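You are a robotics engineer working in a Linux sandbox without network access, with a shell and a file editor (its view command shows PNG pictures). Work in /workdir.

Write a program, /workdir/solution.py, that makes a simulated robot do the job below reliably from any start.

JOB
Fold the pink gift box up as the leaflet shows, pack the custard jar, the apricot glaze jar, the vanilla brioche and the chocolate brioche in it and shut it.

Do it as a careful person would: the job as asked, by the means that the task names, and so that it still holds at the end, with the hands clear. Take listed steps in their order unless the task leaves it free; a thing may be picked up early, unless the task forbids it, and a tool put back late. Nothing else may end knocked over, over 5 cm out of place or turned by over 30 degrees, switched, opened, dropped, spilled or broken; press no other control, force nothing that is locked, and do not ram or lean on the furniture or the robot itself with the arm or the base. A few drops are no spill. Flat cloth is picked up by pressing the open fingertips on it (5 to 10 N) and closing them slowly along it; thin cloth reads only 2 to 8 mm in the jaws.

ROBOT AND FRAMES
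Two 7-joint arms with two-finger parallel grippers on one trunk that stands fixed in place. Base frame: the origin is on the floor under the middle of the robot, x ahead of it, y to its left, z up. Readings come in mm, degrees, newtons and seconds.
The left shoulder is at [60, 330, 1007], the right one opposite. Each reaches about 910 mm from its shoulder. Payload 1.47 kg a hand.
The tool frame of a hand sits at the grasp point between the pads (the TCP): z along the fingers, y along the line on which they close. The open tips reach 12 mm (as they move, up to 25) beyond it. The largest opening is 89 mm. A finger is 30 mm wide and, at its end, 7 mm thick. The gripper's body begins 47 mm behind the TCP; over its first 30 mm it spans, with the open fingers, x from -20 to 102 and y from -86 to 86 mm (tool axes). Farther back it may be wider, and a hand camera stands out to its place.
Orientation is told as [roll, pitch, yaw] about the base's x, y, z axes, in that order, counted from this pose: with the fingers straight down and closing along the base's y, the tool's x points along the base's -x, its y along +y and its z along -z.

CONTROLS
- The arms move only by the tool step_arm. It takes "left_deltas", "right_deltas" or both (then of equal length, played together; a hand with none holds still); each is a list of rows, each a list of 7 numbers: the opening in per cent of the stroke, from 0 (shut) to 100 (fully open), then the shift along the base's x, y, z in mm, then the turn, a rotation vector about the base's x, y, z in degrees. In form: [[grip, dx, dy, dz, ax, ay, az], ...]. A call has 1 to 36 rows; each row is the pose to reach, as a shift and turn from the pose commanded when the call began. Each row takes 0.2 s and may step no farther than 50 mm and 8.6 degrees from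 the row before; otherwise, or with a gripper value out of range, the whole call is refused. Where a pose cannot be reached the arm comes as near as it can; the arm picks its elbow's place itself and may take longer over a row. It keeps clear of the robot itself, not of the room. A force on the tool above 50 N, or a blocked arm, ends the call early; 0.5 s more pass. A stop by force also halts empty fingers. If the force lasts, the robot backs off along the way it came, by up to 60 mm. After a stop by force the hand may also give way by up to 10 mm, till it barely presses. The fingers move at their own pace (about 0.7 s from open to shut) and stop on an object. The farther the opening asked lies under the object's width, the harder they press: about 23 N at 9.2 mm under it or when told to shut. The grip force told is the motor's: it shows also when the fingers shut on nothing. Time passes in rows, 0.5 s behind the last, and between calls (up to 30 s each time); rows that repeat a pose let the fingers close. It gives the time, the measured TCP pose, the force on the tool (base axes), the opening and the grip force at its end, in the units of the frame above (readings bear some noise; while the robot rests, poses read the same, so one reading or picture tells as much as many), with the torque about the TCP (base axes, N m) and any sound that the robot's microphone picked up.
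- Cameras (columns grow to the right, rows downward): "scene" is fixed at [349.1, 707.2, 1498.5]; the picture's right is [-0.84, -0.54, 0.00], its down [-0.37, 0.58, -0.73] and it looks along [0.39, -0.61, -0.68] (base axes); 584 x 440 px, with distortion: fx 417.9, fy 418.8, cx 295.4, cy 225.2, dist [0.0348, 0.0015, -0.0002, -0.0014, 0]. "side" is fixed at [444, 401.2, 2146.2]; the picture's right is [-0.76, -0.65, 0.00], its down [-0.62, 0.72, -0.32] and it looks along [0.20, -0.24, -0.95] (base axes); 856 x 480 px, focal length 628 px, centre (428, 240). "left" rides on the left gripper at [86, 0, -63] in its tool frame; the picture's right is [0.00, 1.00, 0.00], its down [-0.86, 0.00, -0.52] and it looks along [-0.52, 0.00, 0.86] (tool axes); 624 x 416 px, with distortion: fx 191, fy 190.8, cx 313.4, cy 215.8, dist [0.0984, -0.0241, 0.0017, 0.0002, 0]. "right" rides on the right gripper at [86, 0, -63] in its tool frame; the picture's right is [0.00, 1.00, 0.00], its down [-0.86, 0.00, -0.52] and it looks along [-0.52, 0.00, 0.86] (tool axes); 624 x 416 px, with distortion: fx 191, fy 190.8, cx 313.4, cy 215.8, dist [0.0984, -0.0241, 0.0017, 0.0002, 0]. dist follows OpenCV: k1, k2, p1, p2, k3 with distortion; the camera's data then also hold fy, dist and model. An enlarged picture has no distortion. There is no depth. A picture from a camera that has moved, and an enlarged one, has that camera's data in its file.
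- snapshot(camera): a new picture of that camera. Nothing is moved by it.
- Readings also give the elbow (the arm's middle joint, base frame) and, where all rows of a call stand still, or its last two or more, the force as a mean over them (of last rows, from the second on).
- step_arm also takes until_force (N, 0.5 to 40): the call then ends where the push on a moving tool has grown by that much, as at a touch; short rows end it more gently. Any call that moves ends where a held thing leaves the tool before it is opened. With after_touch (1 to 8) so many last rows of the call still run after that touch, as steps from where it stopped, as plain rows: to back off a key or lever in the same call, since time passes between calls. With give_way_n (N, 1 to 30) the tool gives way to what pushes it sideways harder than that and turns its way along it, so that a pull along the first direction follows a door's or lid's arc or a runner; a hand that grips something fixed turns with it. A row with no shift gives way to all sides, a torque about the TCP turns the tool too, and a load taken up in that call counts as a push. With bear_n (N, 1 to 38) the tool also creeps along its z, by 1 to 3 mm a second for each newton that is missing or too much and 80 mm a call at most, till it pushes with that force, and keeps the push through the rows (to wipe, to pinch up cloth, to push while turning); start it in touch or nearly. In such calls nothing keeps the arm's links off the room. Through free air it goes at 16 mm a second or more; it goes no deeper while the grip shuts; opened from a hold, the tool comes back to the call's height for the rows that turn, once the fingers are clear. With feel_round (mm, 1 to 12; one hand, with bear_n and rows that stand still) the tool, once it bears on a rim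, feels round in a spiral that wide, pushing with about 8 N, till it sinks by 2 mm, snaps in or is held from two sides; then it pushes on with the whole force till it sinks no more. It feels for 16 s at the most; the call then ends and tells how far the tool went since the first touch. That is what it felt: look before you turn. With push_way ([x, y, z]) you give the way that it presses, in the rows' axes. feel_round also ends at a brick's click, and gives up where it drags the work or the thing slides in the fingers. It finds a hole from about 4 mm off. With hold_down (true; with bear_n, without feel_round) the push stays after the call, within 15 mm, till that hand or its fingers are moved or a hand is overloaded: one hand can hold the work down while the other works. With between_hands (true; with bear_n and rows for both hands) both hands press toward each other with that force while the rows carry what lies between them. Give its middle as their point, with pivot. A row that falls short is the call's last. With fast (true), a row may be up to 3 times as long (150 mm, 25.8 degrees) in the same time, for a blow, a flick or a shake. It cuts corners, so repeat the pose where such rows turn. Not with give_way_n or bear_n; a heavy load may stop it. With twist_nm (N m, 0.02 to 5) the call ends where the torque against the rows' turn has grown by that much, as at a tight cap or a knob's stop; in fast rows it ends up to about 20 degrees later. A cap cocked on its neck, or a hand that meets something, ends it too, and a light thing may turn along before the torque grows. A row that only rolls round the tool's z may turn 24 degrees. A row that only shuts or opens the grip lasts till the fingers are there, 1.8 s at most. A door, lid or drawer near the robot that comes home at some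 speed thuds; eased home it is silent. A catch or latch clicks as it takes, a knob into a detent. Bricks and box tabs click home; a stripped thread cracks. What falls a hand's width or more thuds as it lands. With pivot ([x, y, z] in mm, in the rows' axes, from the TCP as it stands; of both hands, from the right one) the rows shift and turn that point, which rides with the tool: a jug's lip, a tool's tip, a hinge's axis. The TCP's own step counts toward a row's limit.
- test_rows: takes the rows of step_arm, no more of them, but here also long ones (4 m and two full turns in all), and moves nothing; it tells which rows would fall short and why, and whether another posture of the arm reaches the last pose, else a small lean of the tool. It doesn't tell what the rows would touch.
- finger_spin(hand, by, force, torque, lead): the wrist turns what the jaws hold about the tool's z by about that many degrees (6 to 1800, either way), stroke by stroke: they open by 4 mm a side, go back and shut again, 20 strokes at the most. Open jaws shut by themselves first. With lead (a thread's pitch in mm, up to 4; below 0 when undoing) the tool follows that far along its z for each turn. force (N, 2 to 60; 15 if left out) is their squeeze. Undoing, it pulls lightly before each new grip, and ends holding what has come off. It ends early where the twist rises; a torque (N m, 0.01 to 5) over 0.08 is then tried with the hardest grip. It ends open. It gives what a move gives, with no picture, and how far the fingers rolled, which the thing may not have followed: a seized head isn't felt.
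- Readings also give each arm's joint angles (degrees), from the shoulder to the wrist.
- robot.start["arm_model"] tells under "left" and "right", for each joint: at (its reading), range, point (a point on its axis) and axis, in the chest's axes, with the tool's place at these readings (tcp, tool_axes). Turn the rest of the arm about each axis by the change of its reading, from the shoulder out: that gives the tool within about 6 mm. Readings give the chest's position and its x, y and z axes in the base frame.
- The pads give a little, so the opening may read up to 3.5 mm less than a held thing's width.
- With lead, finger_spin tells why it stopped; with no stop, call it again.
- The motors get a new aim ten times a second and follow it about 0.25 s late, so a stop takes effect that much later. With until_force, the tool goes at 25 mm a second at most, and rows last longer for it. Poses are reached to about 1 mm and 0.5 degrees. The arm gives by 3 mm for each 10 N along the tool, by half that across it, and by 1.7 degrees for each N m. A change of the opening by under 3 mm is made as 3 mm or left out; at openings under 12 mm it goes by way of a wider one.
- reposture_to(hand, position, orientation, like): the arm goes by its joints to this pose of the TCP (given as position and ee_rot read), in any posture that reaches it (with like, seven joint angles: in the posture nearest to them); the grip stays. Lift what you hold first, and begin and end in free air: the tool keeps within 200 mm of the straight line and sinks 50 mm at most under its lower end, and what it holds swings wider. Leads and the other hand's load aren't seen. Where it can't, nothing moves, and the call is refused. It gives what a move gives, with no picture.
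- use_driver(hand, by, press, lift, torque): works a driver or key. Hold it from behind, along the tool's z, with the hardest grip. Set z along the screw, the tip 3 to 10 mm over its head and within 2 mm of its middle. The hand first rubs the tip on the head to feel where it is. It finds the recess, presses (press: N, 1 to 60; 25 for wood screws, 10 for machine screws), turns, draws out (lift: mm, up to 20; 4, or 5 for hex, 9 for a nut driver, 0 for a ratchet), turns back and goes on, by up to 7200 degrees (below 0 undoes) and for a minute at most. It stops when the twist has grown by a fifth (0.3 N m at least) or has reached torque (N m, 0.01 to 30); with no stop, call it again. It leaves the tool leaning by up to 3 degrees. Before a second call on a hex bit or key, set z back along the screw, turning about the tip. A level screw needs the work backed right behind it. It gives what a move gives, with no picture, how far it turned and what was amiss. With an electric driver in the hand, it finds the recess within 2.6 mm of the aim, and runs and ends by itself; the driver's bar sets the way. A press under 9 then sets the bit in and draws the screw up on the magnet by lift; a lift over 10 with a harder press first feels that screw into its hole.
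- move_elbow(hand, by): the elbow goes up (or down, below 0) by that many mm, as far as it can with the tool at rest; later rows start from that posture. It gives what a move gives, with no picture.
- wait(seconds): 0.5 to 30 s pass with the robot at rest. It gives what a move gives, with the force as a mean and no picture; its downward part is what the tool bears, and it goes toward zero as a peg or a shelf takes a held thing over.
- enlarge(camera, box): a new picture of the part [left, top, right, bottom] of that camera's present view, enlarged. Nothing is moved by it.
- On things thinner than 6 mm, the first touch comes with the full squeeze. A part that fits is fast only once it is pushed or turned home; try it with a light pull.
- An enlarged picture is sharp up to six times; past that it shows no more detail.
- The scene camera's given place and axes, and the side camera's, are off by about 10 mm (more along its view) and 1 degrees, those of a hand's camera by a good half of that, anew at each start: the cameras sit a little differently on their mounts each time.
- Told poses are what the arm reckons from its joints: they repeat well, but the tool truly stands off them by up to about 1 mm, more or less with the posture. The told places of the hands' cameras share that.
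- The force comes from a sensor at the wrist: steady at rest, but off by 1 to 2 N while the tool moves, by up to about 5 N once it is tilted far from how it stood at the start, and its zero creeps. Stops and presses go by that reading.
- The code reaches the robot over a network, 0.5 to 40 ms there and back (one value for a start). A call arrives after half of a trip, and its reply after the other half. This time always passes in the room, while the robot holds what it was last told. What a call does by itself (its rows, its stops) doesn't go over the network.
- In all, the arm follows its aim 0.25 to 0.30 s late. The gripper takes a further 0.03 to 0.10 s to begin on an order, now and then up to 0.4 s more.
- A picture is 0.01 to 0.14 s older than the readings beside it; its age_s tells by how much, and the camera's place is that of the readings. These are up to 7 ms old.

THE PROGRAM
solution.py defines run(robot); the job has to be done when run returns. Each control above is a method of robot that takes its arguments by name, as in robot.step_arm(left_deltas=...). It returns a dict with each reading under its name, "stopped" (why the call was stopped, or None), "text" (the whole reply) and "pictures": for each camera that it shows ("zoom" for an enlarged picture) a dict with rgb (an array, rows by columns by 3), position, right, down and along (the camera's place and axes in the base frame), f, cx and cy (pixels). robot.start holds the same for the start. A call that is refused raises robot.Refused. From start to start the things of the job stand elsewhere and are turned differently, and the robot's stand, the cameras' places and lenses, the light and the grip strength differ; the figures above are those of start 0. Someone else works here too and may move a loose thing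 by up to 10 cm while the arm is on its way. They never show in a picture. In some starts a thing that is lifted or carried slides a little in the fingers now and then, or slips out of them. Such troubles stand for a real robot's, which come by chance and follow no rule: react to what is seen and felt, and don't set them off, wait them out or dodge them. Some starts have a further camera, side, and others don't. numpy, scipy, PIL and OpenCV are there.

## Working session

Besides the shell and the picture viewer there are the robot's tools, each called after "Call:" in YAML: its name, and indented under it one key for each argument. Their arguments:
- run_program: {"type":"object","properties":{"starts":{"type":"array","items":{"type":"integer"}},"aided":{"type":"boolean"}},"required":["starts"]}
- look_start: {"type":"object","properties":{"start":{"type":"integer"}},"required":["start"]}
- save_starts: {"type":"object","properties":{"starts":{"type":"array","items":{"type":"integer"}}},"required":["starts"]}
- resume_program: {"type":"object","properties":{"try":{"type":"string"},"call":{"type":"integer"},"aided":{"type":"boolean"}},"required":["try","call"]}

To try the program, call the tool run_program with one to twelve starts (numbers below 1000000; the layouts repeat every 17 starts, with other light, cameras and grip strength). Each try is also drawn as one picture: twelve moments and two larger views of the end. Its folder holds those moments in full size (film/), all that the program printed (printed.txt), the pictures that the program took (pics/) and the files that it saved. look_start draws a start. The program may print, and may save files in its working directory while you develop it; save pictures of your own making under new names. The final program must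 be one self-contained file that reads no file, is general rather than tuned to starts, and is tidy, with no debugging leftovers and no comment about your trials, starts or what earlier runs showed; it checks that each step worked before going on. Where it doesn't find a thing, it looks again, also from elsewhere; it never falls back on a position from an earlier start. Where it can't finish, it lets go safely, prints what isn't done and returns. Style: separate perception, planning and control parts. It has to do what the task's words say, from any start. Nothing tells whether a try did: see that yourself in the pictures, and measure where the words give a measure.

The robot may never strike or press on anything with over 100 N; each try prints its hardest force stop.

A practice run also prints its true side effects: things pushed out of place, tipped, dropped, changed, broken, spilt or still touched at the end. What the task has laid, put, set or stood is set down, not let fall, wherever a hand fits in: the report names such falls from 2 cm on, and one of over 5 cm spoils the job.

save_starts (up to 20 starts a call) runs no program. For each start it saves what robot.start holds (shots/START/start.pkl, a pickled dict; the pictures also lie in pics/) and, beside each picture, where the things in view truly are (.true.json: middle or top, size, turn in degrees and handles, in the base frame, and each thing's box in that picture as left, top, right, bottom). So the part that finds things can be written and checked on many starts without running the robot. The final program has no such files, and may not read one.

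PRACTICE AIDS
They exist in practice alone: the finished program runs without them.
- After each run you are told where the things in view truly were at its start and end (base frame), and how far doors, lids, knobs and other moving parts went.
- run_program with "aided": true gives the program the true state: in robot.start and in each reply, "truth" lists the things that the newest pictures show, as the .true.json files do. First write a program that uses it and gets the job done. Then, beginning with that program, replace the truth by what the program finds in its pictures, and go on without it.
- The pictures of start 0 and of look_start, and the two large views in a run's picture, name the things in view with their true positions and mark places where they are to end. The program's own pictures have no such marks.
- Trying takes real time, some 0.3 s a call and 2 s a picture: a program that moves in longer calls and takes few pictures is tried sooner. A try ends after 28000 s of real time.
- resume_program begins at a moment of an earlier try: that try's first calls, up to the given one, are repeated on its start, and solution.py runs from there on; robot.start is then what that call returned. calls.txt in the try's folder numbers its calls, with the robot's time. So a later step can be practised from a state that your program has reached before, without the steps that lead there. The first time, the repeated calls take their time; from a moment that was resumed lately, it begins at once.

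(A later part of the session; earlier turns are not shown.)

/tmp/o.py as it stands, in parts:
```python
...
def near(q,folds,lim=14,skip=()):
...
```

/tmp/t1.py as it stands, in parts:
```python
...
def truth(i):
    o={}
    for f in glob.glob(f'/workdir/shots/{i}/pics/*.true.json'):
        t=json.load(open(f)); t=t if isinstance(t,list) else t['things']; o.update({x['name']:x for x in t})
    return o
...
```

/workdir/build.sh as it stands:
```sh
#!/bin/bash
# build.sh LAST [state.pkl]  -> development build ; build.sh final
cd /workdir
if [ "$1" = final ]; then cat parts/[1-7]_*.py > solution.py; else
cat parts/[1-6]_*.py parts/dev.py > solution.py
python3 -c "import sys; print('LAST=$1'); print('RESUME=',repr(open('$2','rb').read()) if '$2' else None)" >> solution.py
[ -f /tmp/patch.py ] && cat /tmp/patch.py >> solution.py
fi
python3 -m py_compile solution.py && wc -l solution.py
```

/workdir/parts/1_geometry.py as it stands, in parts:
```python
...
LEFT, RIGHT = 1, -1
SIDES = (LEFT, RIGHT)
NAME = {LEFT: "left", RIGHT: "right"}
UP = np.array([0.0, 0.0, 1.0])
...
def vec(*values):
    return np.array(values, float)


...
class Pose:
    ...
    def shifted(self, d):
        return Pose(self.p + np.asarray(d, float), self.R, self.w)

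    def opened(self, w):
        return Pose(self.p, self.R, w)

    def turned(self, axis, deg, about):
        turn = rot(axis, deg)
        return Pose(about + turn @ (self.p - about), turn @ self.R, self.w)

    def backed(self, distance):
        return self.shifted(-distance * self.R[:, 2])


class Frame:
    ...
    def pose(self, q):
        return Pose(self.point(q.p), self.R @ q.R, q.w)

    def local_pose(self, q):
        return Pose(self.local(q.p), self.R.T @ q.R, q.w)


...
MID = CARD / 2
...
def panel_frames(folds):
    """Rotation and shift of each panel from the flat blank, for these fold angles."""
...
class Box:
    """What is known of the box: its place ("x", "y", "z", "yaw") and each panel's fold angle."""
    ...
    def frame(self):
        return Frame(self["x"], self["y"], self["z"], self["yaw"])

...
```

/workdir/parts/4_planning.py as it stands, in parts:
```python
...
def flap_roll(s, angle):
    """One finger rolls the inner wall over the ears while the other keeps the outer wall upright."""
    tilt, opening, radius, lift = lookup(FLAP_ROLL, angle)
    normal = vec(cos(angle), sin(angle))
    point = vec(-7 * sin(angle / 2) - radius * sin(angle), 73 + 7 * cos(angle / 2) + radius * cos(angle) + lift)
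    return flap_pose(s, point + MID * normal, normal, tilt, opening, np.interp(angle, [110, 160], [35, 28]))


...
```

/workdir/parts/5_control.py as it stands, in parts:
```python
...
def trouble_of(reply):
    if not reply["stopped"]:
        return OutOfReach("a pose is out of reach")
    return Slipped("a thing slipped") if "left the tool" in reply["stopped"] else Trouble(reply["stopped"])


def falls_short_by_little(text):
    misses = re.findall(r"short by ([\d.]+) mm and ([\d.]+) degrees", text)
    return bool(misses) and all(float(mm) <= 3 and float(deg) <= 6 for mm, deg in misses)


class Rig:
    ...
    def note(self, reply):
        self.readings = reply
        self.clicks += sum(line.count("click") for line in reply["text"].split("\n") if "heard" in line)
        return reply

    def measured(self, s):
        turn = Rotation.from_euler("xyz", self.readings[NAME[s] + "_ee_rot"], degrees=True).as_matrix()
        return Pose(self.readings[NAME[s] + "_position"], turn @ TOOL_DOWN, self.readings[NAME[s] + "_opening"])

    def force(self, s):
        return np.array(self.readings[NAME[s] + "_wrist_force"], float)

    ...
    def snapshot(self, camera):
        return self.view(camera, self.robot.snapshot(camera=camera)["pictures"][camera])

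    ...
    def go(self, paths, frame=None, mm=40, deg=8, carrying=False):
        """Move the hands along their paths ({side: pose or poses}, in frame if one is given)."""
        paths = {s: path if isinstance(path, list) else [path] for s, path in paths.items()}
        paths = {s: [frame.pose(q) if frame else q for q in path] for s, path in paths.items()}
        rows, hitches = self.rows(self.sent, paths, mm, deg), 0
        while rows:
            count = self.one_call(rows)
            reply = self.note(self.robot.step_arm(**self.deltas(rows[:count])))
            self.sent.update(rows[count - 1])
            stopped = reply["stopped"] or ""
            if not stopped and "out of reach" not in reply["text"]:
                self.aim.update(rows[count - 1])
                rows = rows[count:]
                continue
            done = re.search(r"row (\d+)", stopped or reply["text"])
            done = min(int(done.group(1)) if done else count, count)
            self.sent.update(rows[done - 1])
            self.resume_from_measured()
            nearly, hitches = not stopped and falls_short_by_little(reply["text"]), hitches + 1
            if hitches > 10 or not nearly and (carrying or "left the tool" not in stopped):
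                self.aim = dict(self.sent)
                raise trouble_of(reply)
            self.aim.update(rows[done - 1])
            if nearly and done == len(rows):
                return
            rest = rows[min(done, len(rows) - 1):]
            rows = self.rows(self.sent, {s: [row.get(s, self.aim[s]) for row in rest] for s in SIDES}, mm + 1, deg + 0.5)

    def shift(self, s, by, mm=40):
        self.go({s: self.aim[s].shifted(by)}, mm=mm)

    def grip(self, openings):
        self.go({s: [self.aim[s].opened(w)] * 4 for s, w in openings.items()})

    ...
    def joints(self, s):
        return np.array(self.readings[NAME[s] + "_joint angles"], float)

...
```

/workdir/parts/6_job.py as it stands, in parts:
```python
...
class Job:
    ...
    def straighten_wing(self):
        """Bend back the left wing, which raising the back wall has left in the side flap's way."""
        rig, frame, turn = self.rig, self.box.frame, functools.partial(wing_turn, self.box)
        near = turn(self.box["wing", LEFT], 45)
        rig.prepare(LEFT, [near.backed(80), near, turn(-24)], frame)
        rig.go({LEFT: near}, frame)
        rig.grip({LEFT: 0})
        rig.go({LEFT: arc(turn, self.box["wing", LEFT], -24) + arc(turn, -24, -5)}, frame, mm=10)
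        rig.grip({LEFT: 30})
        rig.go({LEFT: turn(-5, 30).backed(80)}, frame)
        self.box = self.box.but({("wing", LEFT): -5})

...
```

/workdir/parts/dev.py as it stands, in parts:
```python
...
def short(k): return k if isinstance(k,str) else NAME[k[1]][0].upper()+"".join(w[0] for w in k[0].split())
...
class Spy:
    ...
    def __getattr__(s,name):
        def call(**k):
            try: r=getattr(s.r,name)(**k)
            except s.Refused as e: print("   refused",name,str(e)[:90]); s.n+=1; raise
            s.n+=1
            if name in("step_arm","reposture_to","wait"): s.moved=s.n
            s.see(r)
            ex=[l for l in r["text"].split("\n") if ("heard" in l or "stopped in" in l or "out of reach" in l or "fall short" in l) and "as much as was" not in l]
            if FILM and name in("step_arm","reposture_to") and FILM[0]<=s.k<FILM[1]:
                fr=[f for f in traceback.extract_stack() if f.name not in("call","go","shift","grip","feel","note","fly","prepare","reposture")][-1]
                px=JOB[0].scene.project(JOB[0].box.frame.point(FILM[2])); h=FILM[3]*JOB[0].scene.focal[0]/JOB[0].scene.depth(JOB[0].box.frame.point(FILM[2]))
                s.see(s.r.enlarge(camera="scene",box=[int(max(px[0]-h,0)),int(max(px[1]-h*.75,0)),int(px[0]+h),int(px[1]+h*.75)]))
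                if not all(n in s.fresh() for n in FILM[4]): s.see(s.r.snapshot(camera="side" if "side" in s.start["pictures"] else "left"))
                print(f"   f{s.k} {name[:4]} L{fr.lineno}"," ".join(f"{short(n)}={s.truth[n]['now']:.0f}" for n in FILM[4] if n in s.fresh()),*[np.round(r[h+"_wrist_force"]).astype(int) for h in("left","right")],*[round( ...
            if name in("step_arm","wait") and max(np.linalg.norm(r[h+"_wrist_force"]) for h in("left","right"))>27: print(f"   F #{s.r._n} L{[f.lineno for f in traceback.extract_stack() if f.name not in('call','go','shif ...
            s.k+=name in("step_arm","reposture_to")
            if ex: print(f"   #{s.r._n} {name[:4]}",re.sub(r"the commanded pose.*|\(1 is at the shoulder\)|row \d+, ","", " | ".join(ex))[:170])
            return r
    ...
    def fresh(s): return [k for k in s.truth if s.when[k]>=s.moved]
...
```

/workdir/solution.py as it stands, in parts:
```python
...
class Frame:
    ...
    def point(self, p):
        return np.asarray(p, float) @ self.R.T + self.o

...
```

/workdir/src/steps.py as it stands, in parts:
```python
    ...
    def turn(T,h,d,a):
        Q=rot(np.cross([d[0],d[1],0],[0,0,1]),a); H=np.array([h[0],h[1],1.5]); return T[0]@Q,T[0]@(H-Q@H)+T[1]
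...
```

Call:
run_program:
  starts: [0,7,13]
  aided: true

```text
start 0: the program ran to its end; ended at 237 s after 102 calls; force stops 0; side effects: giftbox front is still touched; picture: runs/067_start0/film.png
truly, at the start (base frame, mm): pink gift box middle [562.0, 131.0, 741.0], turned -84.0 degrees; custard jar middle [673.0, -223.0, 774.0], turned -175.0 degrees; pink gift box inside top [566.0, 132.0, 743.0], turned -84.0 degrees; apricot glaze jar middle [771.0, -304.0, 774.0], turned -175.0 degrees; vanilla brioche middle [762.0, -215.0, 774.0], turned 5.0 degrees; chocolate brioche middle [681.0, -313.0, 774.0], turned 5.0 degrees; pink gift box front wall middle [463.0, 121.0, 741.0], turned to 0.0 degrees (shut 90.0, open 0.0); pink gift box right front ear middle [477.0, -7.0, 741.0], turned to 0.0 degrees (shut 90.0, open 0.0); pink gift box left front ear middle [451.0, 249.0, 741.0], turned to -0.0 degrees (shut 90.0, open 0.0); pink gift box right outer wall middle [576.0, -7.0, 741.0], turned to 0.0 degrees (shut 90.0, open 0.0); pink gift box left outer wall middle [548.0, 270.0, 741.0], turned to 0.0 degrees (shut 90.0, open 0.0); pink gift box right wall top middle [580.0, -46.0, 741.0], turned to 0.0 degrees (shut 90.0, open 0.0); pink gift box back wall middle [661.0, 141.0, 741.0], turned to -0.0 degrees (shut 90.0, open 0.0); pink gift box left wall top middle [544.0, 308.0, 741.0], turned to 0.0 degrees (shut 90.0, open 0.0); pink gift box right inner wall middle [584.0, -84.0, 741.0], turned to 0.0 degrees (shut 90.0, open 0.0); pink gift box right back ear middle [673.0, 13.0, 741.0], turned to 0.0 degrees (shut 90.0, open 0.0)
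truly, at the end (base frame, mm): pink gift box middle [547.0, 121.0, 741.0], turned -90.0 degrees; custard jar middle [673.0, -223.0, 774.0], turned -175.0 degrees; pink gift box inside top [551.0, 121.0, 743.0], turned -90.0 degrees; apricot glaze jar middle [771.0, -304.0, 774.0], turned -175.0 degrees; vanilla brioche middle [762.0, -215.0, 774.0], turned 5.0 degrees; chocolate brioche middle [681.0, -313.0, 774.0], turned 5.0 degrees; pink gift box front wall middle [483.0, 121.0, 777.0], turned to 90.4 degrees (shut 90.0, open 0.0); pink gift box left lid wing middle [650.0, 239.0, 870.0], turned to -4.9 degrees (shut 90.0, open 0.0); pink gift box right outer wall middle [547.0, -18.0, 742.0], turned to 0.2 degrees (shut 90.0, open 0.0); pink gift box right wall top middle [547.0, -57.0, 742.0], turned to 0.0 degrees (shut 90.0, open 0.0); pink gift box back wall middle [621.0, 121.0, 776.0], turned to 73.6 degrees (shut 90.0, open 0.0); pink gift box right back ear middle [621.0, -8.0, 774.0], turned to -1.0 degrees (shut 90.0, open 0.0); pink gift box tuck flap middle [673.0, 121.0, 961.0], turned to -0.0 degrees (shut 90.0, open 0.0); pink gift box right inner wall middle [547.0, -95.0, 742.0], turned to -0.0 degrees (shut 90.0, open 0.0); pink gift box lid middle [648.0, 121.0, 870.0], turned to 0.8 degrees (shut 90.0, open 0.0); pink gift box right lid wing middle [648.0, 2.0, 870.0], turned to 0.0 degrees (shut 90.0, open 0.0)
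truly, parts that move: pink gift box front wall turns from 90 (shut) to 0 (open) degrees: 0 at the start, -4.9 to 130 on the way, 90.4 at the end; pink gift box right front ear turns from 90 (shut) to 0 (open) degrees: 0 at the start, 0 to 2.6 on the way, 0.4 at the end; pink gift box left front ear turns from 90 (shut) to 0 (open) degrees: -0 at the start, -0 to 0.6 on the way, 0.4 at the end; pink gift box right outer wall turns from 90 (shut) to 0 (open) degrees: 0 at the start, 0 to 0.6 on the way, 0.2 at the end; pink gift box left outer wall turns from 90 (shut) to 0 (open) degrees: 0 at the start, 0 to 0.6 on the way, 0 at the end; pink gift box right wall top turns from 90 (shut) to 0 (open) degrees: 0 at the start, 0 to 0 on the way, 0 at the end; pink gift box back wall turns from 90 (shut) to 0 (open) degrees: -0 at the start, -1 to 137.8 on the way, 73.6 at the end; pink gift box left wall top turns from 90 (shut) to 0 (open) degrees: 0 at the start, 0 to 0 on the way, -0 at the end
  see #25 box 563.0,131.0,5.8 ag0.98/732 err(1.0,-0.0,-0.2)
survey #25 box 563.0,131.0,5.8 ag0.98/732 err(1.0,-0.0,-0.2)
   z 739.9 edge 462.9 yaw 0.0 [ 725. -274.] [('l', [-4.7, 0.8, 3.6, -0.4, -0.2, 0.7]), ('r', [0.9, -1.5, 1.7, 0.4, 0.5, 0.2]), ('s', [-5.2, 16.6, 7.6, -0.1, 0.0, 0.5])]
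== 1 done: finding the blank and the board resume 24 t=36
  see #29 box 563.0,130.8,5.8 ag0.87/334 err(1.0,-0.2,-0.2)
  see #38 box 544.5,121.4,1.2 ag0.98/724 err(1.5,-0.6,0.2)
  see #63 box 542.9,119.9,0.7 ag0.98/646 err(0.9,-0.1,-0.3) back=79 lid=1/1 Lbe=-1/-1 Lw=9/9 Rbe=-0/-1
== 2 done: folding the back wall resume 62 t=133
  see #83 box 557.1,116.8,7.5 ag0.98/513 err(1.1,-0.2,-0.5) front=78/77 back=77 lid=0/1
== 3 done: folding the front wall resume 82 t=205
  see #96 box 548.8,120.2,0.1 ag1.00/435 err(1.8,-0.8,0.1) back=75/74 lid=-0/1 Lfe=-0/0 Lbe=-1
   #103 step left hand out of reach, approached as far as the arm can: row 2 (row 2: the arm is stretched; short by 13.0 mm and 0.0 degrees)
TROUBLE folding the left ears a pose is out of reach line [1454, 1442]

start 7: the program ran to its end; ended at 202 s after 97 calls; force stops 0; side effects: giftbox is still touched; giftbox front is still touched; picture: runs/067_start7/film.png
truly, at the start (base frame, mm): pink gift box middle [467.0, 119.0, 741.0], turned -60.0 degrees; custard jar middle [463.0, -233.0, 774.0], turned 173.0 degrees; pink gift box inside top [470.0, 121.0, 743.0], turned -60.0 degrees; apricot glaze jar middle [541.0, -333.0, 774.0], turned 173.0 degrees; vanilla brioche middle [552.0, -244.0, 774.0], turned -7.0 degrees; chocolate brioche middle [452.0, -323.0, 774.0], turned -7.0 degrees; small serving board middle [502.0, -283.0, 746.0], turned 173.0 degrees; pink gift box front wall middle [381.0, 70.0, 741.0], turned to 0.0 degrees (shut 90.0, open 0.0); pink gift box right front ear middle [446.0, -42.0, 741.0], turned to -0.0 degrees (shut 90.0, open 0.0); pink gift box right outer wall middle [536.0, -2.0, 741.0], turned to 0.0 degrees (shut 90.0, open 0.0); pink gift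 box right wall top middle [555.0, -35.0, 741.0], turned to 0.0 degrees (shut 90.0, open 0.0); pink gift box right back ear middle [616.0, 56.0, 741.0], turned to 0.0 degrees (shut 90.0, open 0.0); pink gift box back wall middle [553.0, 168.0, 741.0], turned to -0.0 degrees (shut 90.0, open 0.0); pink gift box right inner wall middle [574.0, -69.0, 741.0], turned to 0.0 degrees (shut 90.0, open 0.0); pink gift box left front ear middle [318.0, 182.0, 741.0], turned to -0.0 degrees (shut 90.0, open 0.0); pink gift box left outer wall middle [398.0, 240.0, 741.0], turned to 0.0 degrees (shut 90.0, open 0.0)
truly, at the end (base frame, mm): pink gift box middle [389.0, 120.0, 741.0], turned -90.0 degrees; custard jar middle [463.0, -233.0, 774.0], turned 173.0 degrees; pink gift box inside top [393.0, 120.0, 743.0], turned -90.0 degrees; apricot glaze jar middle [541.0, -333.0, 774.0], turned 173.0 degrees; vanilla brioche middle [552.0, -244.0, 774.0], turned -7.0 degrees; chocolate brioche middle [452.0, -323.0, 774.0], turned -7.0 degrees; pink gift box front wall middle [329.0, 120.0, 777.0], turned to 96.2 degrees (shut 90.0, open 0.0); pink gift box left outer wall middle [390.0, 259.0, 742.0], turned to 0.6 degrees (shut 90.0, open 0.0); pink gift box left front ear middle [329.0, 249.0, 776.0], turned to -0.8 degrees (shut 90.0, open 0.0); pink gift box left back ear middle [461.0, 248.0, 775.0], turned to -1.2 degrees (shut 90.0, open 0.0); pink gift box left wall top middle [390.0, 297.0, 742.0], turned to -0.1 degrees (shut 90.0, open 0.0); pink gift box left inner wall middle [390.0, 336.0, 743.0], turned to 0.1 degrees (shut 90.0, open 0.0); pink gift box back wall middle [460.0, 119.0, 776.0], turned to 78.2 degrees (shut 90.0, open 0.0); pink gift box left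 lid wing middle [476.0, 237.0, 874.0], turned to 8.7 degrees (shut 90.0, open 0.0); pink gift box right front ear middle [328.0, -9.0, 775.0], turned to 1.3 degrees (shut 90.0, open 0.0); pink gift box lid middle [479.0, 119.0, 872.0], turned to 0.7 degrees (shut 90.0, open 0.0)
truly, parts that move: pink gift box front wall turns from 90 (shut) to 0 (open) degrees: 0 at the start, -4.5 to 96.2 on the way, 96.2 at the end; pink gift box right front ear turns from 90 (shut) to 0 (open) degrees: -0 at the start, -0 to 1.5 on the way, 1.3 at the end; pink gift box right outer wall turns from 90 (shut) to 0 (open) degrees: 0 at the start, 0 to 0.4 on the way, -0 at the end; pink gift box right wall top turns from 90 (shut) to 0 (open) degrees: 0 at the start, 0 to 0.1 on the way, 0.1 at the end; pink gift box right back ear turns from 90 (shut) to 0 (open) degrees: 0 at the start, -1.2 to 0 on the way, -1.2 at the end; pink gift box back wall turns from 90 (shut) to 0 (open) degrees: -0 at the start, -0.9 to 138.1 on the way, 78.2 at the end; pink gift box right inner wall turns from 90 (shut) to 0 (open) degrees: 0 at the start, 0 to 0 on the way, 0 at the end; pink gift box left front ear turns from 90 (shut) to 0 (open) degrees: -0 at the start, -0.8 to -0 on the way, -0.8 at the end
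   #5 step right hand out of reach, approached as far as the arm can: row 10 (row 10: joint 2, 7 at its end ; short by 5.0 mm and 3.0 degrees)
  see #28 box 467.2,119.2,29.6 ag0.98/815 err(0.2,0.2,-0.4)
survey #28 box 467.2,119.2,29.6 ag0.98/815 err(0.2,0.2,-0.4)
   z 739.7 edge 312.7 yaw -0.0 [ 499. -288.] [('l', [-0.7, 2.2, -1.9, -0.6, -0.3, 0.1]), ('r', [1.3, -1.7, -5.3, -0.2, 0.3, 0.0]), ('s', [-0.0, -10.7, 3.4, -0.8, -0.5, 0.5])]
== 1 done: finding the blank and the board resume 27 t=43
  see #32 box 467.6,118.7,29.7 ag0.94/417 err(0.6,-0.3,-0.3)
  see #40 box 407.2,119.2,6.2 ag0.98/776 err(0.2,0.2,0.2)
  see #44 box 407.5,119.1,6.2 ag0.95/391 err(0.5,0.1,0.2)
  see #52 box 387.7,120.0,-0.8 ag0.98/772 err(0.7,-0.0,0.2)
  see #77 box 386.7,119.2,-1.2 ag0.98/681 err(0.7,0.2,-0.2) back=79 lid=0/1 Lbe=-2/-1 Lw=8/9 Rbe=-1/-1
== 2 done: folding the back wall resume 76 t=162
  see #81 box 387.2,118.8,-1.2 ag0.91/294 err(1.2,-0.2,-0.2)
  see #90 box 388.6,120.0,-0.8 ag0.98/688 err(0.6,-0.0,0.2)
   #98 step right hand out of reach, approached as far as the arm can: row 30 (row 30: the arm would meet the robot's body; short by 4.0 mm and 0.0 degrees)
TROUBLE folding the front wall a pose is out of reach line [1397, 1166]

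start 13: the program ran to its end; ended at 489 s after 207 calls; force stops 0; side effects: none; picture: runs/067_start13/film.png
truly, at the start (base frame, mm): pink gift box middle [526.0, 304.0, 741.0], turned -103.0 degrees; custard jar middle [689.0, -92.0, 774.0], turned 33.0 degrees; pink gift box inside top [530.0, 303.0, 743.0], turned -103.0 degrees; apricot glaze jar middle [565.0, -65.0, 774.0], turned 33.0 degrees; vanilla brioche middle [613.0, -141.0, 774.0], turned -147.0 degrees; chocolate brioche middle [640.0, -16.0, 774.0], turned -147.0 degrees; pink gift box front wall middle [429.0, 326.0, 741.0], turned to 0.0 degrees (shut 90.0, open 0.0); pink gift box right front ear middle [402.0, 200.0, 741.0], turned to -0.0 degrees (shut 90.0, open 0.0); pink gift box right outer wall middle [495.0, 168.0, 741.0], turned to 0.0 degrees (shut 90.0, open 0.0); small serving board middle [627.0, -79.0, 746.0], turned 33.0 degrees; pink gift box left front ear middle [459.0, 451.0, 741.0], turned to -0.0 degrees (shut 90.0, open 0.0); pink gift box right wall top middle [487.0, 130.0, 741.0], turned to 0.0 degrees (shut 90.0, open 0.0); pink gift box right inner wall middle [478.0, 93.0, 741.0], turned to 0.0 degrees (shut 90.0, open 0.0); pink gift box left outer wall middle [557.0, 439.0, 741.0], turned to 0.0 degrees (shut 90.0, open 0.0); pink gift box back wall middle [623.0, 282.0, 741.0], turned to -0.0 degrees (shut 90.0, open 0.0); pink gift box right back ear middle [593.0, 157.0, 741.0], turned to 0.0 degrees (shut 90.0, open 0.0)
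truly, at the end (base frame, mm): pink gift box middle [562.0, 296.0, 741.0], turned -97.0 degrees; custard jar middle [689.0, -92.0, 774.0], turned 33.0 degrees; pink gift box inside top [566.0, 295.0, 743.0], turned -97.0 degrees; apricot glaze jar middle [565.0, -65.0, 774.0], turned 33.0 degrees; vanilla brioche middle [613.0, -141.0, 774.0], turned -147.0 degrees; chocolate brioche middle [640.0, -16.0, 774.0], turned -147.0 degrees; pink gift box tuck flap middle [632.0, 287.0, 969.0], turned to -0.1 degrees (shut 90.0, open 0.0); pink gift box right lid wing middle [614.0, 170.0, 875.0], turned to 0.0 degrees (shut 90.0, open 0.0); pink gift box left lid wing middle [646.0, 405.0, 875.0], turned to -5.1 degrees (shut 90.0, open 0.0); pink gift box left wall top middle [575.0, 395.0, 814.0], turned to 69.6 degrees (shut 90.0, open 0.0); pink gift box lid middle [629.0, 287.0, 875.0], turned to -1.0 degrees (shut 90.0, open 0.0); pink gift box right front ear middle [513.0, 197.0, 776.0], turned to 81.6 degrees (shut 90.0, open 0.0); pink gift box left front ear middle [540.0, 400.0, 776.0], turned to 89.6 degrees (shut 90.0, open 0.0); pink gift box left inner wall middle [574.0, 391.0, 780.0], turned to 108.3 degrees (shut 90.0, open 0.0); pink gift box left outer wall middle [575.0, 398.0, 777.0], turned to 89.8 degrees (shut 90.0, open 0.0); pink gift box front wall middle [498.0, 304.0, 777.0], turned to 89.0 degrees (shut 90.0, open 0.0)
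truly, parts that move: pink gift box front wall turns from 90 (shut) to 0 (open) degrees: 0 at the start, -4.8 to 132.4 on the way, 89 at the end; pink gift box right front ear turns from 90 (shut) to 0 (open) degrees: -0 at the start, -0 to 137.6 on the way, 81.6 at the end; pink gift box right outer wall turns from 90 (shut) to 0 (open) degrees: 0 at the start, 0 to 13.6 on the way, 0.5 at the end; pink gift box left front ear turns from 90 (shut) to 0 (open) degrees: -0 at the start, -0.5 to 140.5 on the way, 89.6 at the end; pink gift box right wall top turns from 90 (shut) to 0 (open) degrees: 0 at the start, 0 to 0.7 on the way, 0.7 at the end; pink gift box right inner wall turns from 90 (shut) to 0 (open) degrees: 0 at the start, 0 to 0.1 on the way, 0.1 at the end; pink gift box left outer wall turns from 90 (shut) to 0 (open) degrees: 0 at the start, 0 to 90.4 on the way, 89.8 at the end; pink gift box back wall turns from 90 (shut) to 0 (open) degrees: -0 at the start, -1 to 137.6 on the way, 89.5 at the end
  see #27 box 526.4,303.4,-12.7 ag0.97/664 err(0.4,-0.6,0.3)
survey #27 box 526.4,303.4,-12.7 ag0.97/664 err(0.4,-0.6,0.3)
   z 739.9 edge 363.2 yaw 0.0 [629. -86.] [('l', [3.5, 2.3, 4.6, -0.2, -0.5, 0.4]), ('r', [2.2, 6.7, 3.2, -0.4, 0.4, -0.4]), ('s', [-11.0, -11.3, 14.4, 0.6, -0.9, 0.3])]
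== 1 done: finding the blank and the board resume 26 t=39
  see #31 box 526.3,303.9,-12.9 ag0.86/303 err(0.3,-0.1,0.1)
  see #40 box 445.0,238.9,0.3 ag0.99/698 err(1.0,-0.1,0.3)
  see #65 box 443.6,238.2,-0.1 ag0.98/577 err(0.6,-0.8,-0.1) back=79 lid=-0/1 Lbe=-1/-1 Lw=8/8 Rbe=-2/-1
== 2 done: folding the back wall resume 64 t=141
  see #85 box 452.8,237.5,4.1 ag0.97/514 err(0.8,-0.5,0.1) front=79/78 back=77 lid=-0/1
== 3 done: folding the front wall resume 84 t=218
  see #98 box 472.5,246.0,0.0 ag0.99/364 err(0.5,-0.0,0.0) back=75/74 lid=-0/1 Lfe=0/-0 Lbe=-2
  see #125 box 472.6,244.3,-0.1 ag0.98/583 err(0.6,-0.7,-0.1) front=79/79 back=69 lid=-1/0 Lfe=85/82 Lbe=81/81 Lw=-5/-5
== 4 done: folding the left ears resume 124 t=307
  see #138 box 470.9,330.2,0.0 ag0.95/330 err(-0.1,-0.8,0.0) back=69/69 lid=-1/-0 Rfe=-3/0 Rbe=-1
  see #157 box 472.2,331.5,0.2 ag0.96/588 err(0.2,-0.5,0.2) front=79/79 back=67 lid=-2/-0 Rfe=84/82 Rbe=83/84 Rw=-1/0
== 5 done: folding the right ears resume 156 t=388
  see #173 box 547.9,290.0,-0.0 ag0.95/602 err(-0.1,-1.0,-0.0) front=79/79 back=68 lid=-2/-0
   F #196 L1514 [-6  1 28] [-1  1  5]
  see #208 box 562.6,295.3,-7.2 ag0.93/545 err(0.6,-0.7,-0.2) lid=-1/-1 Lo=91/90 Lt=90/70 (Li=90/108) (Rfe=90/82)
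TROUBLE folding the left wall the left wall is not locked line [1547, 1532]
```

```bash
cd /workdir; ls runs/067_start7/film/; python3 -c "
from PIL import Image
import glob
f=sorted(glob.glob('runs/067_start7/film/*.png')); print(f[-3:])
im=Image.open('runs/067_start7/film.png').crop((40,600,600,1000)).resize((980,700)); im.point(lambda v:int(255*(v/255)**0.7)).save('view/s.png')"; sed -n '1514p' solution.py
```

```text
00_0s.png
01_6s.png
02_24s.png
03_37s.png
04_48s.png
05_68s.png
06_80s.png
07_98s.png
08_115s.png
09_159s.png
10_190s.png
11_202s.png
['runs/067_start7/film/09_159s.png', 'runs/067_start7/film/10_190s.png', 'runs/067_start7/film/11_202s.png']
        rig.shift(s, -7 * UP, mm=2)
```

View /workdir/view/s.png

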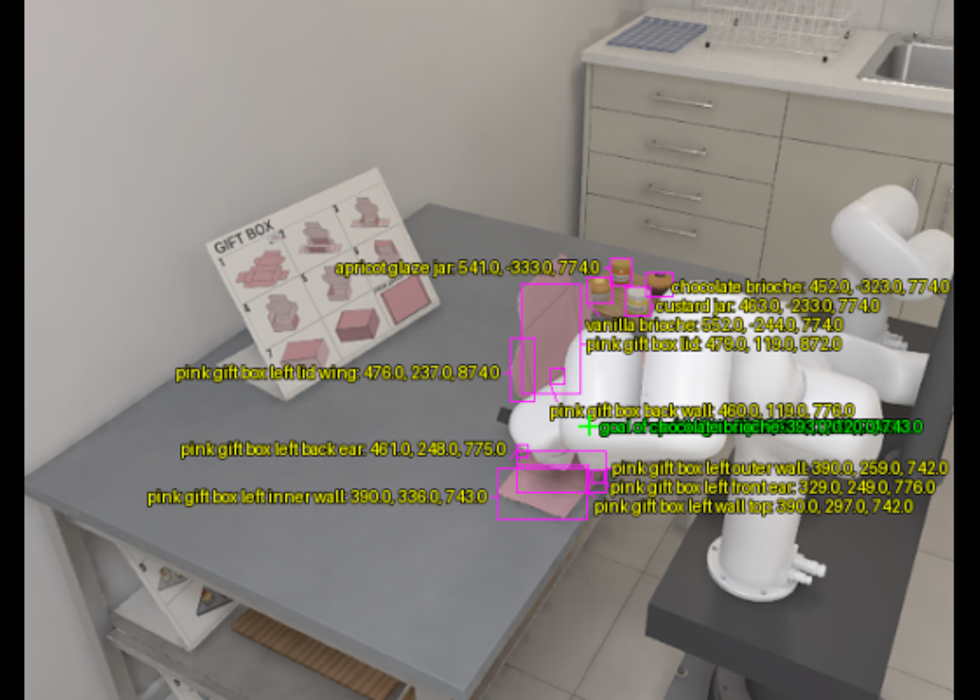

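```bash
cd /workdir; python3 - <<'E'
p='parts/5_control.py'; s=open(p).read()
old=s[s.index('            nearly, hitches = not stopped'):s.index('    def shift(self')]
new='''            hitches += 1
            if hitches > 8 or stopped and (carrying or "left the tool" not in stopped):
                self.aim = dict(self.sent)
                raise trouble_of(reply)
            if not stopped and not falls_short_by_little(reply["text"]):
                done -= 1
                if hitches > 3 or not self.raise_elbows(reply["text"]):
                    self.aim = dict(self.sent)
                    raise trouble_of(reply)
            elif not stopped and done == len(rows):
                self.aim.update(rows[-1])
                return
            rest = rows[min(done, len(rows) - 1):]
            rows = self.rows(self.sent, {s: [row.get(s, self.aim[s]) for row in rest] for s in SIDES}, mm + 1, deg + 0.5)

    def raise_elbows(self, text):
        """Raise the elbow of each arm that fell short.  Tells whether one has moved."""
        moved = False
        for s in SIDES:
            if f"{NAME[s]} hand out of reach" in text:
                before = self.joints(s)
                try:
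                    self.note(self.robot.move_elbow(hand=NAME[s], by=250))
                except self.robot.Refused:
                    continue
                moved |= abs(self.joints(s) - before).max() > 3
        return moved

    def leave(self, paths, frame=None):
        """Move away as far along these paths as the arms reach."""
        try:
            self.go(paths, frame)
        except OutOfReach:
            pass

'''
s=s.replace(old,new)
open(p,'w').write(s)
p='parts/6_job.py'; s=open(p).read()
s=s.replace("rig.go({LEFT: turn(-5, 30).backed(80)}, frame)","rig.go({LEFT: [turn(-5, 30).backed(42).shifted(d) for d in ((0, 0, 0), (-60, 30, 0))]}, frame)")
s=s.replace("[near.backed(80), near, turn(-24)]","[near.backed(55), near, turn(-24)]")
open(p,'w').write(s)
p='parts/dev.py'; s=open(p).read()
s=s.replace("""f"{short(n)}={s.truth[n]['now']:.0f}" for n in FILM[4]""","""f"{short(n)}={s.truth[n]['now']:.0f}" if n!="box" else "box%d,%d,%d"%(*s.truth[n]['centre'][:2],s.truth[n]['yaw']+90) for n in FILM[4]""")
s=s.replace('''if name in("step_arm","reposture_to","wait"): s.moved=s.n''','''if name in("step_arm","reposture_to","wait"): s.moved=s.n
            if name=="move_elbow": print("   elbow",k["hand"],np.round(r[k["hand"]+"_joint angles"]))''')
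open(p,'w').write(s)
E
cat > /tmp/patch.py <<'E'
FILM=(18,40,(0,100,50),130,["box",("outer",1),("top",1),("inner",1),"back","front"],"left")
E
./build.sh 6 runs/067_start13/state5.pkl
```

```text
1834 solution.py
```

Call:
resume_program:
  try: "067_start13"
  call: 156
  aided: true

```text
start 13: the program ran to its end; ended at 492 s after 95 calls; force stops 0; side effects: none; picture: runs/068_start13/film.png
truly, at the start (base frame, mm): pink gift box middle [526.0, 304.0, 741.0], turned -103.0 degrees; custard jar middle [689.0, -92.0, 774.0], turned 33.0 degrees; pink gift box inside top [530.0, 303.0, 743.0], turned -103.0 degrees; apricot glaze jar middle [565.0, -65.0, 774.0], turned 33.0 degrees; vanilla brioche middle [613.0, -141.0, 774.0], turned -147.0 degrees; chocolate brioche middle [640.0, -16.0, 774.0], turned -147.0 degrees; pink gift box front wall middle [429.0, 326.0, 741.0], turned to 0.0 degrees (shut 90.0, open 0.0); pink gift box right front ear middle [402.0, 200.0, 741.0], turned to -0.0 degrees (shut 90.0, open 0.0); pink gift box right outer wall middle [495.0, 168.0, 741.0], turned to 0.0 degrees (shut 90.0, open 0.0); small serving board middle [627.0, -79.0, 746.0], turned 33.0 degrees; pink gift box left front ear middle [459.0, 451.0, 741.0], turned to -0.0 degrees (shut 90.0, open 0.0); pink gift box right wall top middle [487.0, 130.0, 741.0], turned to 0.0 degrees (shut 90.0, open 0.0); pink gift box right inner wall middle [478.0, 93.0, 741.0], turned to 0.0 degrees (shut 90.0, open 0.0); pink gift box left outer wall middle [557.0, 439.0, 741.0], turned to 0.0 degrees (shut 90.0, open 0.0); pink gift box back wall middle [623.0, 282.0, 741.0], turned to -0.0 degrees (shut 90.0, open 0.0); pink gift box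 right back ear middle [593.0, 157.0, 741.0], turned to 0.0 degrees (shut 90.0, open 0.0)
truly, at the end (base frame, mm): pink gift box middle [550.0, 292.0, 741.0], turned -90.0 degrees; custard jar middle [689.0, -92.0, 774.0], turned 33.0 degrees; pink gift box inside top [554.0, 292.0, 743.0], turned -90.0 degrees; apricot glaze jar middle [565.0, -65.0, 774.0], turned 33.0 degrees; vanilla brioche middle [613.0, -141.0, 774.0], turned -147.0 degrees; chocolate brioche middle [640.0, -16.0, 774.0], turned -147.0 degrees; pink gift box tuck flap middle [617.0, 292.0, 969.0], turned to -0.0 degrees (shut 90.0, open 0.0); pink gift box left lid wing middle [618.0, 411.0, 875.0], turned to -5.1 degrees (shut 90.0, open 0.0); pink gift box right lid wing middle [616.0, 174.0, 876.0], turned to 0.0 degrees (shut 90.0, open 0.0); pink gift box left wall top middle [550.0, 393.0, 814.0], turned to 69.4 degrees (shut 90.0, open 0.0); pink gift box lid middle [616.0, 292.0, 875.0], turned to -0.1 degrees (shut 90.0, open 0.0); pink gift box right front ear middle [513.0, 188.0, 776.0], turned to 81.7 degrees (shut 90.0, open 0.0); pink gift box left front ear middle [514.0, 393.0, 776.0], turned to 89.6 degrees (shut 90.0, open 0.0); pink gift box left inner wall middle [550.0, 389.0, 780.0], turned to 109.4 degrees (shut 90.0, open 0.0); pink gift box left outer wall middle [550.0, 396.0, 777.0], turned to 89.9 degrees (shut 90.0, open 0.0); pink gift box left back ear middle [585.0, 393.0, 776.0], turned to 89.6 degrees (shut 90.0, open 0.0)
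truly, parts that move: pink gift box front wall turns from 90 (shut) to 0 (open) degrees: 0 at the start, -4.8 to 132.4 on the way, 88.7 at the end; pink gift box right front ear turns from 90 (shut) to 0 (open) degrees: -0 at the start, -0 to 137.6 on the way, 81.7 at the end; pink gift box right outer wall turns from 90 (shut) to 0 (open) degrees: 0 at the start, 0 to 13.9 on the way, 0.6 at the end; pink gift box left front ear turns from 90 (shut) to 0 (open) degrees: -0 at the start, -0.5 to 140.5 on the way, 89.6 at the end; pink gift box right wall top turns from 90 (shut) to 0 (open) degrees: 0 at the start, 0 to 0.6 on the way, 0.6 at the end; pink gift box right inner wall turns from 90 (shut) to 0 (open) degrees: 0 at the start, 0 to 0.1 on the way, 0.1 at the end; pink gift box left outer wall turns from 90 (shut) to 0 (open) degrees: 0 at the start, 0 to 90.4 on the way, 89.9 at the end; pink gift box back wall turns from 90 (shut) to 0 (open) degrees: -0 at the start, -1 to 137.6 on the way, 89.1 at the end
797.7 [ -47   58   10   75   52  113 -138]
   f22 step L1513 box549,291,0 back=89 front=89 [ 0  1 -1] [-2  0  4] 56 3 881.0 797.4 [ -47   58   10   75   52  113 -138]
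   f23 step L1526 box549,291,0 back=89 front=89 [1 1 0] [-1  1  4] 0 3 931.3 797.4 [-41  34 -11  87  50  99 -55]
   f24 step L1528 box549,288,0 Lt=-0 Li=0 back=89 front=89 [1 1 0] [-1  1  2] 0 3 821.1 796.7 [-39  44 -12  89  52  91 -64]
   f25 step L1529 box549,288,0 Lo=0 Lt=-0 Li=0 front=89 [ 0  1 -1] [-1  1  1] 0 3 788.6 796.8 [-35  44 -10  95  55  84 -65]
   f26 step L1530 box550,292,0 Lo=15 Lt=8 Li=7 back=89 front=90 [ 0  1 -1] [-1  0  5] 0 3 788.3 797.3 [-35  44 -10  96  55  84 -65]
   f27 step L1531 box549,293,0 Lo=84 Lt=13 Li=6 [1 2 0] [0 1 5] 0 3 868.3 798.0 [-32  17  -4 131  80  71 -73]
   f28 step L1537 box549,291,0 Lo=90 Lt=99 Li=61 front=89 [-1 -1 10] [-2  0  5] 31 3 801.9 797.8 [  29   21  -24  125  144  -11 -141]
   f29 step L1537 box549,291,0 Lo=90 Lt=84 Li=82 [-1 -4 14] [-2  0  5] 27 3 802.5 797.8 [  25   20  -21  125  144  -10 -142]
   f30 step L1538 box549,291,0 Lo=90 Lt=72 Li=108 [-2  2 14] [-3 -1  6] 16 3 803.2 797.8 [  27   21  -23  125  143  -10 -141]
   f31 step L1539 box549,291,0 Lo=90 Lt=72 Li=108 [-6  2 28] [-1  0  4] 16 3 803.1 797.7 [  27   21  -23  126  143  -10 -140]
   F #68 L1539 [-6  2 28] [-1  0  4]
   f32 step L1540 box549,292,0 Lo=90 Lt=69 Li=110 [0 0 0] [-2  0  4] 40 3 802.9 797.6 [  24   20  -20  126  142  -10 -139]
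   f33 step L1541 box549,292,0 Lo=90 Lt=69 Li=110 front=89 [0 0 0] [-1  1  5] 40 3 879.4 797.5 [  25    4  -19  130  143  -22 -146]
   f34 step L1542 box549,292,0 Lo=90 Lt=69 Li=110 [0 1 0] [-1  1  4] 0 3 848.7 797.4 [ -36   13   38  128  133   -9 -138]
   f35 step L1543 box549,292,0 Lo=90 Lt=69 Li=109 [0 0 5] [-1  1  1] 0 3 843.5 797.2 [ -29   12   30  128  132   -8 -135]
   f36 step L1544 box550,292,0 Lt=69 back=89 front=89 [0 1 0] [-1  1  0] 0 3 935.3 797.2 [ -98   20   98  125  139  -27 -153]
   f37 step L1570 box550,292,0 Lt=69 back=89 front=89 [0 0 0] [-1  1  0] 0 30 935.3 797.2 [ -98   21   98  125  139  -27 -153]
   f38 step L1571 box550,292,0 Lo=90 Lt=69 Li=109 [0 0 0] [-1  1  0] 0 30 935.2 927.1 [ -98   21   98  125  139  -27 -153]
   f39 step L1314 box550,292,0 Lo=90 Lt=69 Li=109 [ 0  0 -1] [0 1 0] 88 79 1028.3 1022.0 [-56  27  60  84 163 -78 -57]
  see #96 box 550.2,292.1,-0.1 ag0.91/544 err(0.2,0.1,-0.1) lid=-0/-0 Lo=91/90 Lt=90/69 (Li=90/109) (Rfe=90/82)
TROUBLE folding the left wall the left wall is not locked line [1572, 1557]
```

```bash
cd /workdir; sed -n '190,198p' runs/067_start13/calls.txt | tr '\n' ';'; cat > /tmp/tab.py <<'E'
def tab(job,tag,s=1):
    sp=job.rig.robot; names=[("outer",s),("top",s),("inner",s)]
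    for cam in ("side",NAME[s],"scene"):
        if all(n in sp.fresh() for n in names): break
        try: sp.snapshot(camera=cam)
        except Exception: pass
    F={n:sp.truth[n]['now'] for n in names}; R,t=panel_frames(F)["inner",s]; p=R@vec(0,253.5*s,MID)+t
    q=job.box.frame.local_pose(job.rig.measured(s))
    print(f"  {tag:10s}",*F.values(),"tab v%.1f z%.1f"%(abs(p[1]),p[2]),"w%.1f"%q.w,np.round(job.rig.force(s)).astype(int),np.round(q.p,1))
E
cat /tmp/tab.py - > /tmp/patch.py <<'E'
def run(robot):
    job=Job(Spy(robot)); rig=job.rig; job.box=Box(dict(x=547.9,y=290.0,z=739.9,yaw=0)); fr=job.box.frame; s=1
    rig.sent[s]=rig.aim[s]=fr.pose(flap_roll(s,180)); rig.sent[-s]=rig.aim[-s]=rig.sent[-s].opened(0)
    tab(job,"rolled")
    rig.grip({s:4}); tab(job,"grip4")
    rig.grip({s:0}); tab(job,"grip0")
    about=fr.point((0,104.5,73)); base=rig.aim[s]
    for d in (3,6,9):
        rig.go({s:base.turned(fr.R[:,0],d,about)},deg=1); tab(job,f"turn{d}")
    for w in (14,17,20,23,30):
        rig.grip({s:w}); tab(job,f"w{w}")
E
./build.sh 6
```

```text
190 451.5 s step_arm;191 455.1 s step_arm;192 462.8 s step_arm;193 463.8 s step_arm;194 465.4 s step_arm;195 466.8 s step_arm;196 469.3 s step_arm;197 470.6 s step_arm;198 473.1 s step_arm;1853 solution.py
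```

Call:
resume_program:
  try: "067_start13"
  call: 193
  aided: true

```text
start 13: the program crashed; ended at 470 s after 5 calls; force stops 0; side effects: giftbox right front ear is still touched; giftbox right back ear is still touched; giftbox left side is still touched; giftbox left inner is still touched; picture: runs/069_start13/film.png
truly, at the start (base frame, mm): pink gift box middle [526.0, 304.0, 741.0], turned -103.0 degrees; custard jar middle [689.0, -92.0, 774.0], turned 33.0 degrees; pink gift box inside top [530.0, 303.0, 743.0], turned -103.0 degrees; apricot glaze jar middle [565.0, -65.0, 774.0], turned 33.0 degrees; vanilla brioche middle [613.0, -141.0, 774.0], turned -147.0 degrees; chocolate brioche middle [640.0, -16.0, 774.0], turned -147.0 degrees; pink gift box front wall middle [429.0, 326.0, 741.0], turned to 0.0 degrees (shut 90.0, open 0.0); pink gift box right front ear middle [402.0, 200.0, 741.0], turned to -0.0 degrees (shut 90.0, open 0.0); pink gift box right outer wall middle [495.0, 168.0, 741.0], turned to 0.0 degrees (shut 90.0, open 0.0); small serving board middle [627.0, -79.0, 746.0], turned 33.0 degrees; pink gift box left front ear middle [459.0, 451.0, 741.0], turned to -0.0 degrees (shut 90.0, open 0.0); pink gift box right wall top middle [487.0, 130.0, 741.0], turned to 0.0 degrees (shut 90.0, open 0.0); pink gift box right inner wall middle [478.0, 93.0, 741.0], turned to 0.0 degrees (shut 90.0, open 0.0); pink gift box left outer wall middle [557.0, 439.0, 741.0], turned to 0.0 degrees (shut 90.0, open 0.0); pink gift box back wall middle [623.0, 282.0, 741.0], turned to -0.0 degrees (shut 90.0, open 0.0); pink gift box right back ear middle [593.0, 157.0, 741.0], turned to 0.0 degrees (shut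 90.0, open 0.0)
truly, at the end (base frame, mm): pink gift box middle [549.0, 290.0, 742.0], turned -90.0 degrees; custard jar middle [689.0, -92.0, 774.0], turned 33.0 degrees; pink gift box inside top [553.0, 290.0, 743.0], turned -90.0 degrees; apricot glaze jar middle [565.0, -65.0, 774.0], turned 33.0 degrees; vanilla brioche middle [613.0, -141.0, 774.0], turned -147.0 degrees; chocolate brioche middle [640.0, -16.0, 774.0], turned -147.0 degrees; pink gift box left wall top middle [550.0, 389.0, 814.0], turned to 80.0 degrees (shut 90.0, open 0.0); pink gift box left inner wall middle [550.0, 386.0, 779.0], turned to 100.3 degrees (shut 90.0, open 0.0); pink gift box left front ear middle [514.0, 390.0, 777.0], turned to 90.0 degrees (shut 90.0, open 0.0); pink gift box left outer wall middle [550.0, 393.0, 778.0], turned to 90.4 degrees (shut 90.0, open 0.0); pink gift box right front ear middle [513.0, 190.0, 776.0], turned to 90.1 degrees (shut 90.0, open 0.0); pink gift box right back ear middle [584.0, 190.0, 776.0], turned to 90.0 degrees (shut 90.0, open 0.0); pink gift box left back ear middle [585.0, 389.0, 777.0], turned to 90.0 degrees (shut 90.0, open 0.0); pink gift box right outer wall middle [548.0, 151.0, 742.0], turned to 0.6 degrees (shut 90.0, open 0.0); pink gift box right wall top middle [548.0, 112.0, 742.0], turned to 0.7 degrees (shut 90.0, open 0.0); pink gift box right lid wing middle [614.0, 170.0, 875.0], turned to 0.0 degrees (shut 90.0, open 0.0)
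truly, parts that move: pink gift box front wall turns from 90 (shut) to 0 (open) degrees: 0 at the start, 0 to 92.1 on the way, 89.1 at the end; pink gift box right front ear turns from 90 (shut) to 0 (open) degrees: -0 at the start, -0 to 90.5 on the way, 90.1 at the end; pink gift box right outer wall turns from 90 (shut) to 0 (open) degrees: 0 at the start, 0 to 13.6 on the way, 0.6 at the end; pink gift box left front ear turns from 90 (shut) to 0 (open) degrees: -0 at the start, -0 to 90 on the way, 90 at the end; pink gift box right wall top turns from 90 (shut) to 0 (open) degrees: 0 at the start, 0 to 0.7 on the way, 0.7 at the end; pink gift box right inner wall turns from 90 (shut) to 0 (open) degrees: 0 at the start, 0 to 0.1 on the way, 0.1 at the end; pink gift box left outer wall turns from 90 (shut) to 0 (open) degrees: 0 at the start, 0 to 90.4 on the way, 90.4 at the end; pink gift box back wall turns from 90 (shut) to 0 (open) degrees: -0 at the start, -0 to 89.5 on the way, 89.5 at the end
  rolled     90.3 85.6 79.4 tab v77.4 z3.9 w27.6 [-1 -4 14] [-17.2  92.4  62.3]
  grip4      90.3 70.3 109.7 tab v96.4 z3.3 w16.4 [-2  1 15] [-17.3  97.3  63. ]
  grip0      90.4 70.4 109.7 tab v96.5 z3.3 w16.4 [-2  2 15] [-17.3  97.3  63. ]
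  turn3      90.3 76.4 103.8 tab v96.4 z2.6 w18.3 [-4 -1 15] [-17.1  96.9  62.6]
   #5 step heard: click, click
  turn6      90.4 80.0 100.3 tab v96.5 z2.2 w20.0 [-2 -3 14] [-17.   96.8  61.9]
   #6 step stopped in row 2 (left hand): the arm was blocked (arm near the other arm); 
Traceback (most recent call last):
  File "solution.py", line 1851, in run
    rig.go({s:base.turned(fr.R[:,0],d,about)},deg=1); tab(job,f"turn{d}")
    ~~~~~~^^^^^^^^^^^^^^^^^^^^^^^^^^^^^^^^^^^^^^^^^^
  File "solution.py", line 1166, in go
    raise trouble_of(reply)
<run_path>.Trouble: stopped in row 2 (left hand): the arm was blocked (arm near the other arm); the commanded pose is now the measured one
```

```bash
cd /workdir; cat /tmp/tab.py - > /tmp/patch.py <<'E'
def run(robot):
    job=Job(Spy(robot)); rig=job.rig; job.box=Box(dict(x=547.9,y=290.0,z=739.9,yaw=0)); fr=job.box.frame; s=1
    rig.sent[s]=rig.aim[s]=fr.pose(flap_roll(s,180)); rig.sent[-s]=rig.aim[-s]=rig.sent[-s].opened(0)
    about=fr.point((0,104.5,73))
    rig.go({s:rig.aim[s].turned(fr.R[:,0],-4,about)},deg=1); tab(job,"-9")
    rig.grip({s:4}); tab(job,"grip4")
    base=rig.aim[s]
    for d in (2,4,6,8):
        rig.go({s:base.turned(fr.R[:,0],d,about).shifted(-d/2*UP)},deg=1); tab(job,f"turn{d}")
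    for w in (40,):
        rig.grip({s:w}); tab(job,f"w{w}")
    rig.shift(s, fr.R @ (-40, 0, 90)); tab(job,"off")
E
./build.sh 6
```

```text
1854 solution.py
```

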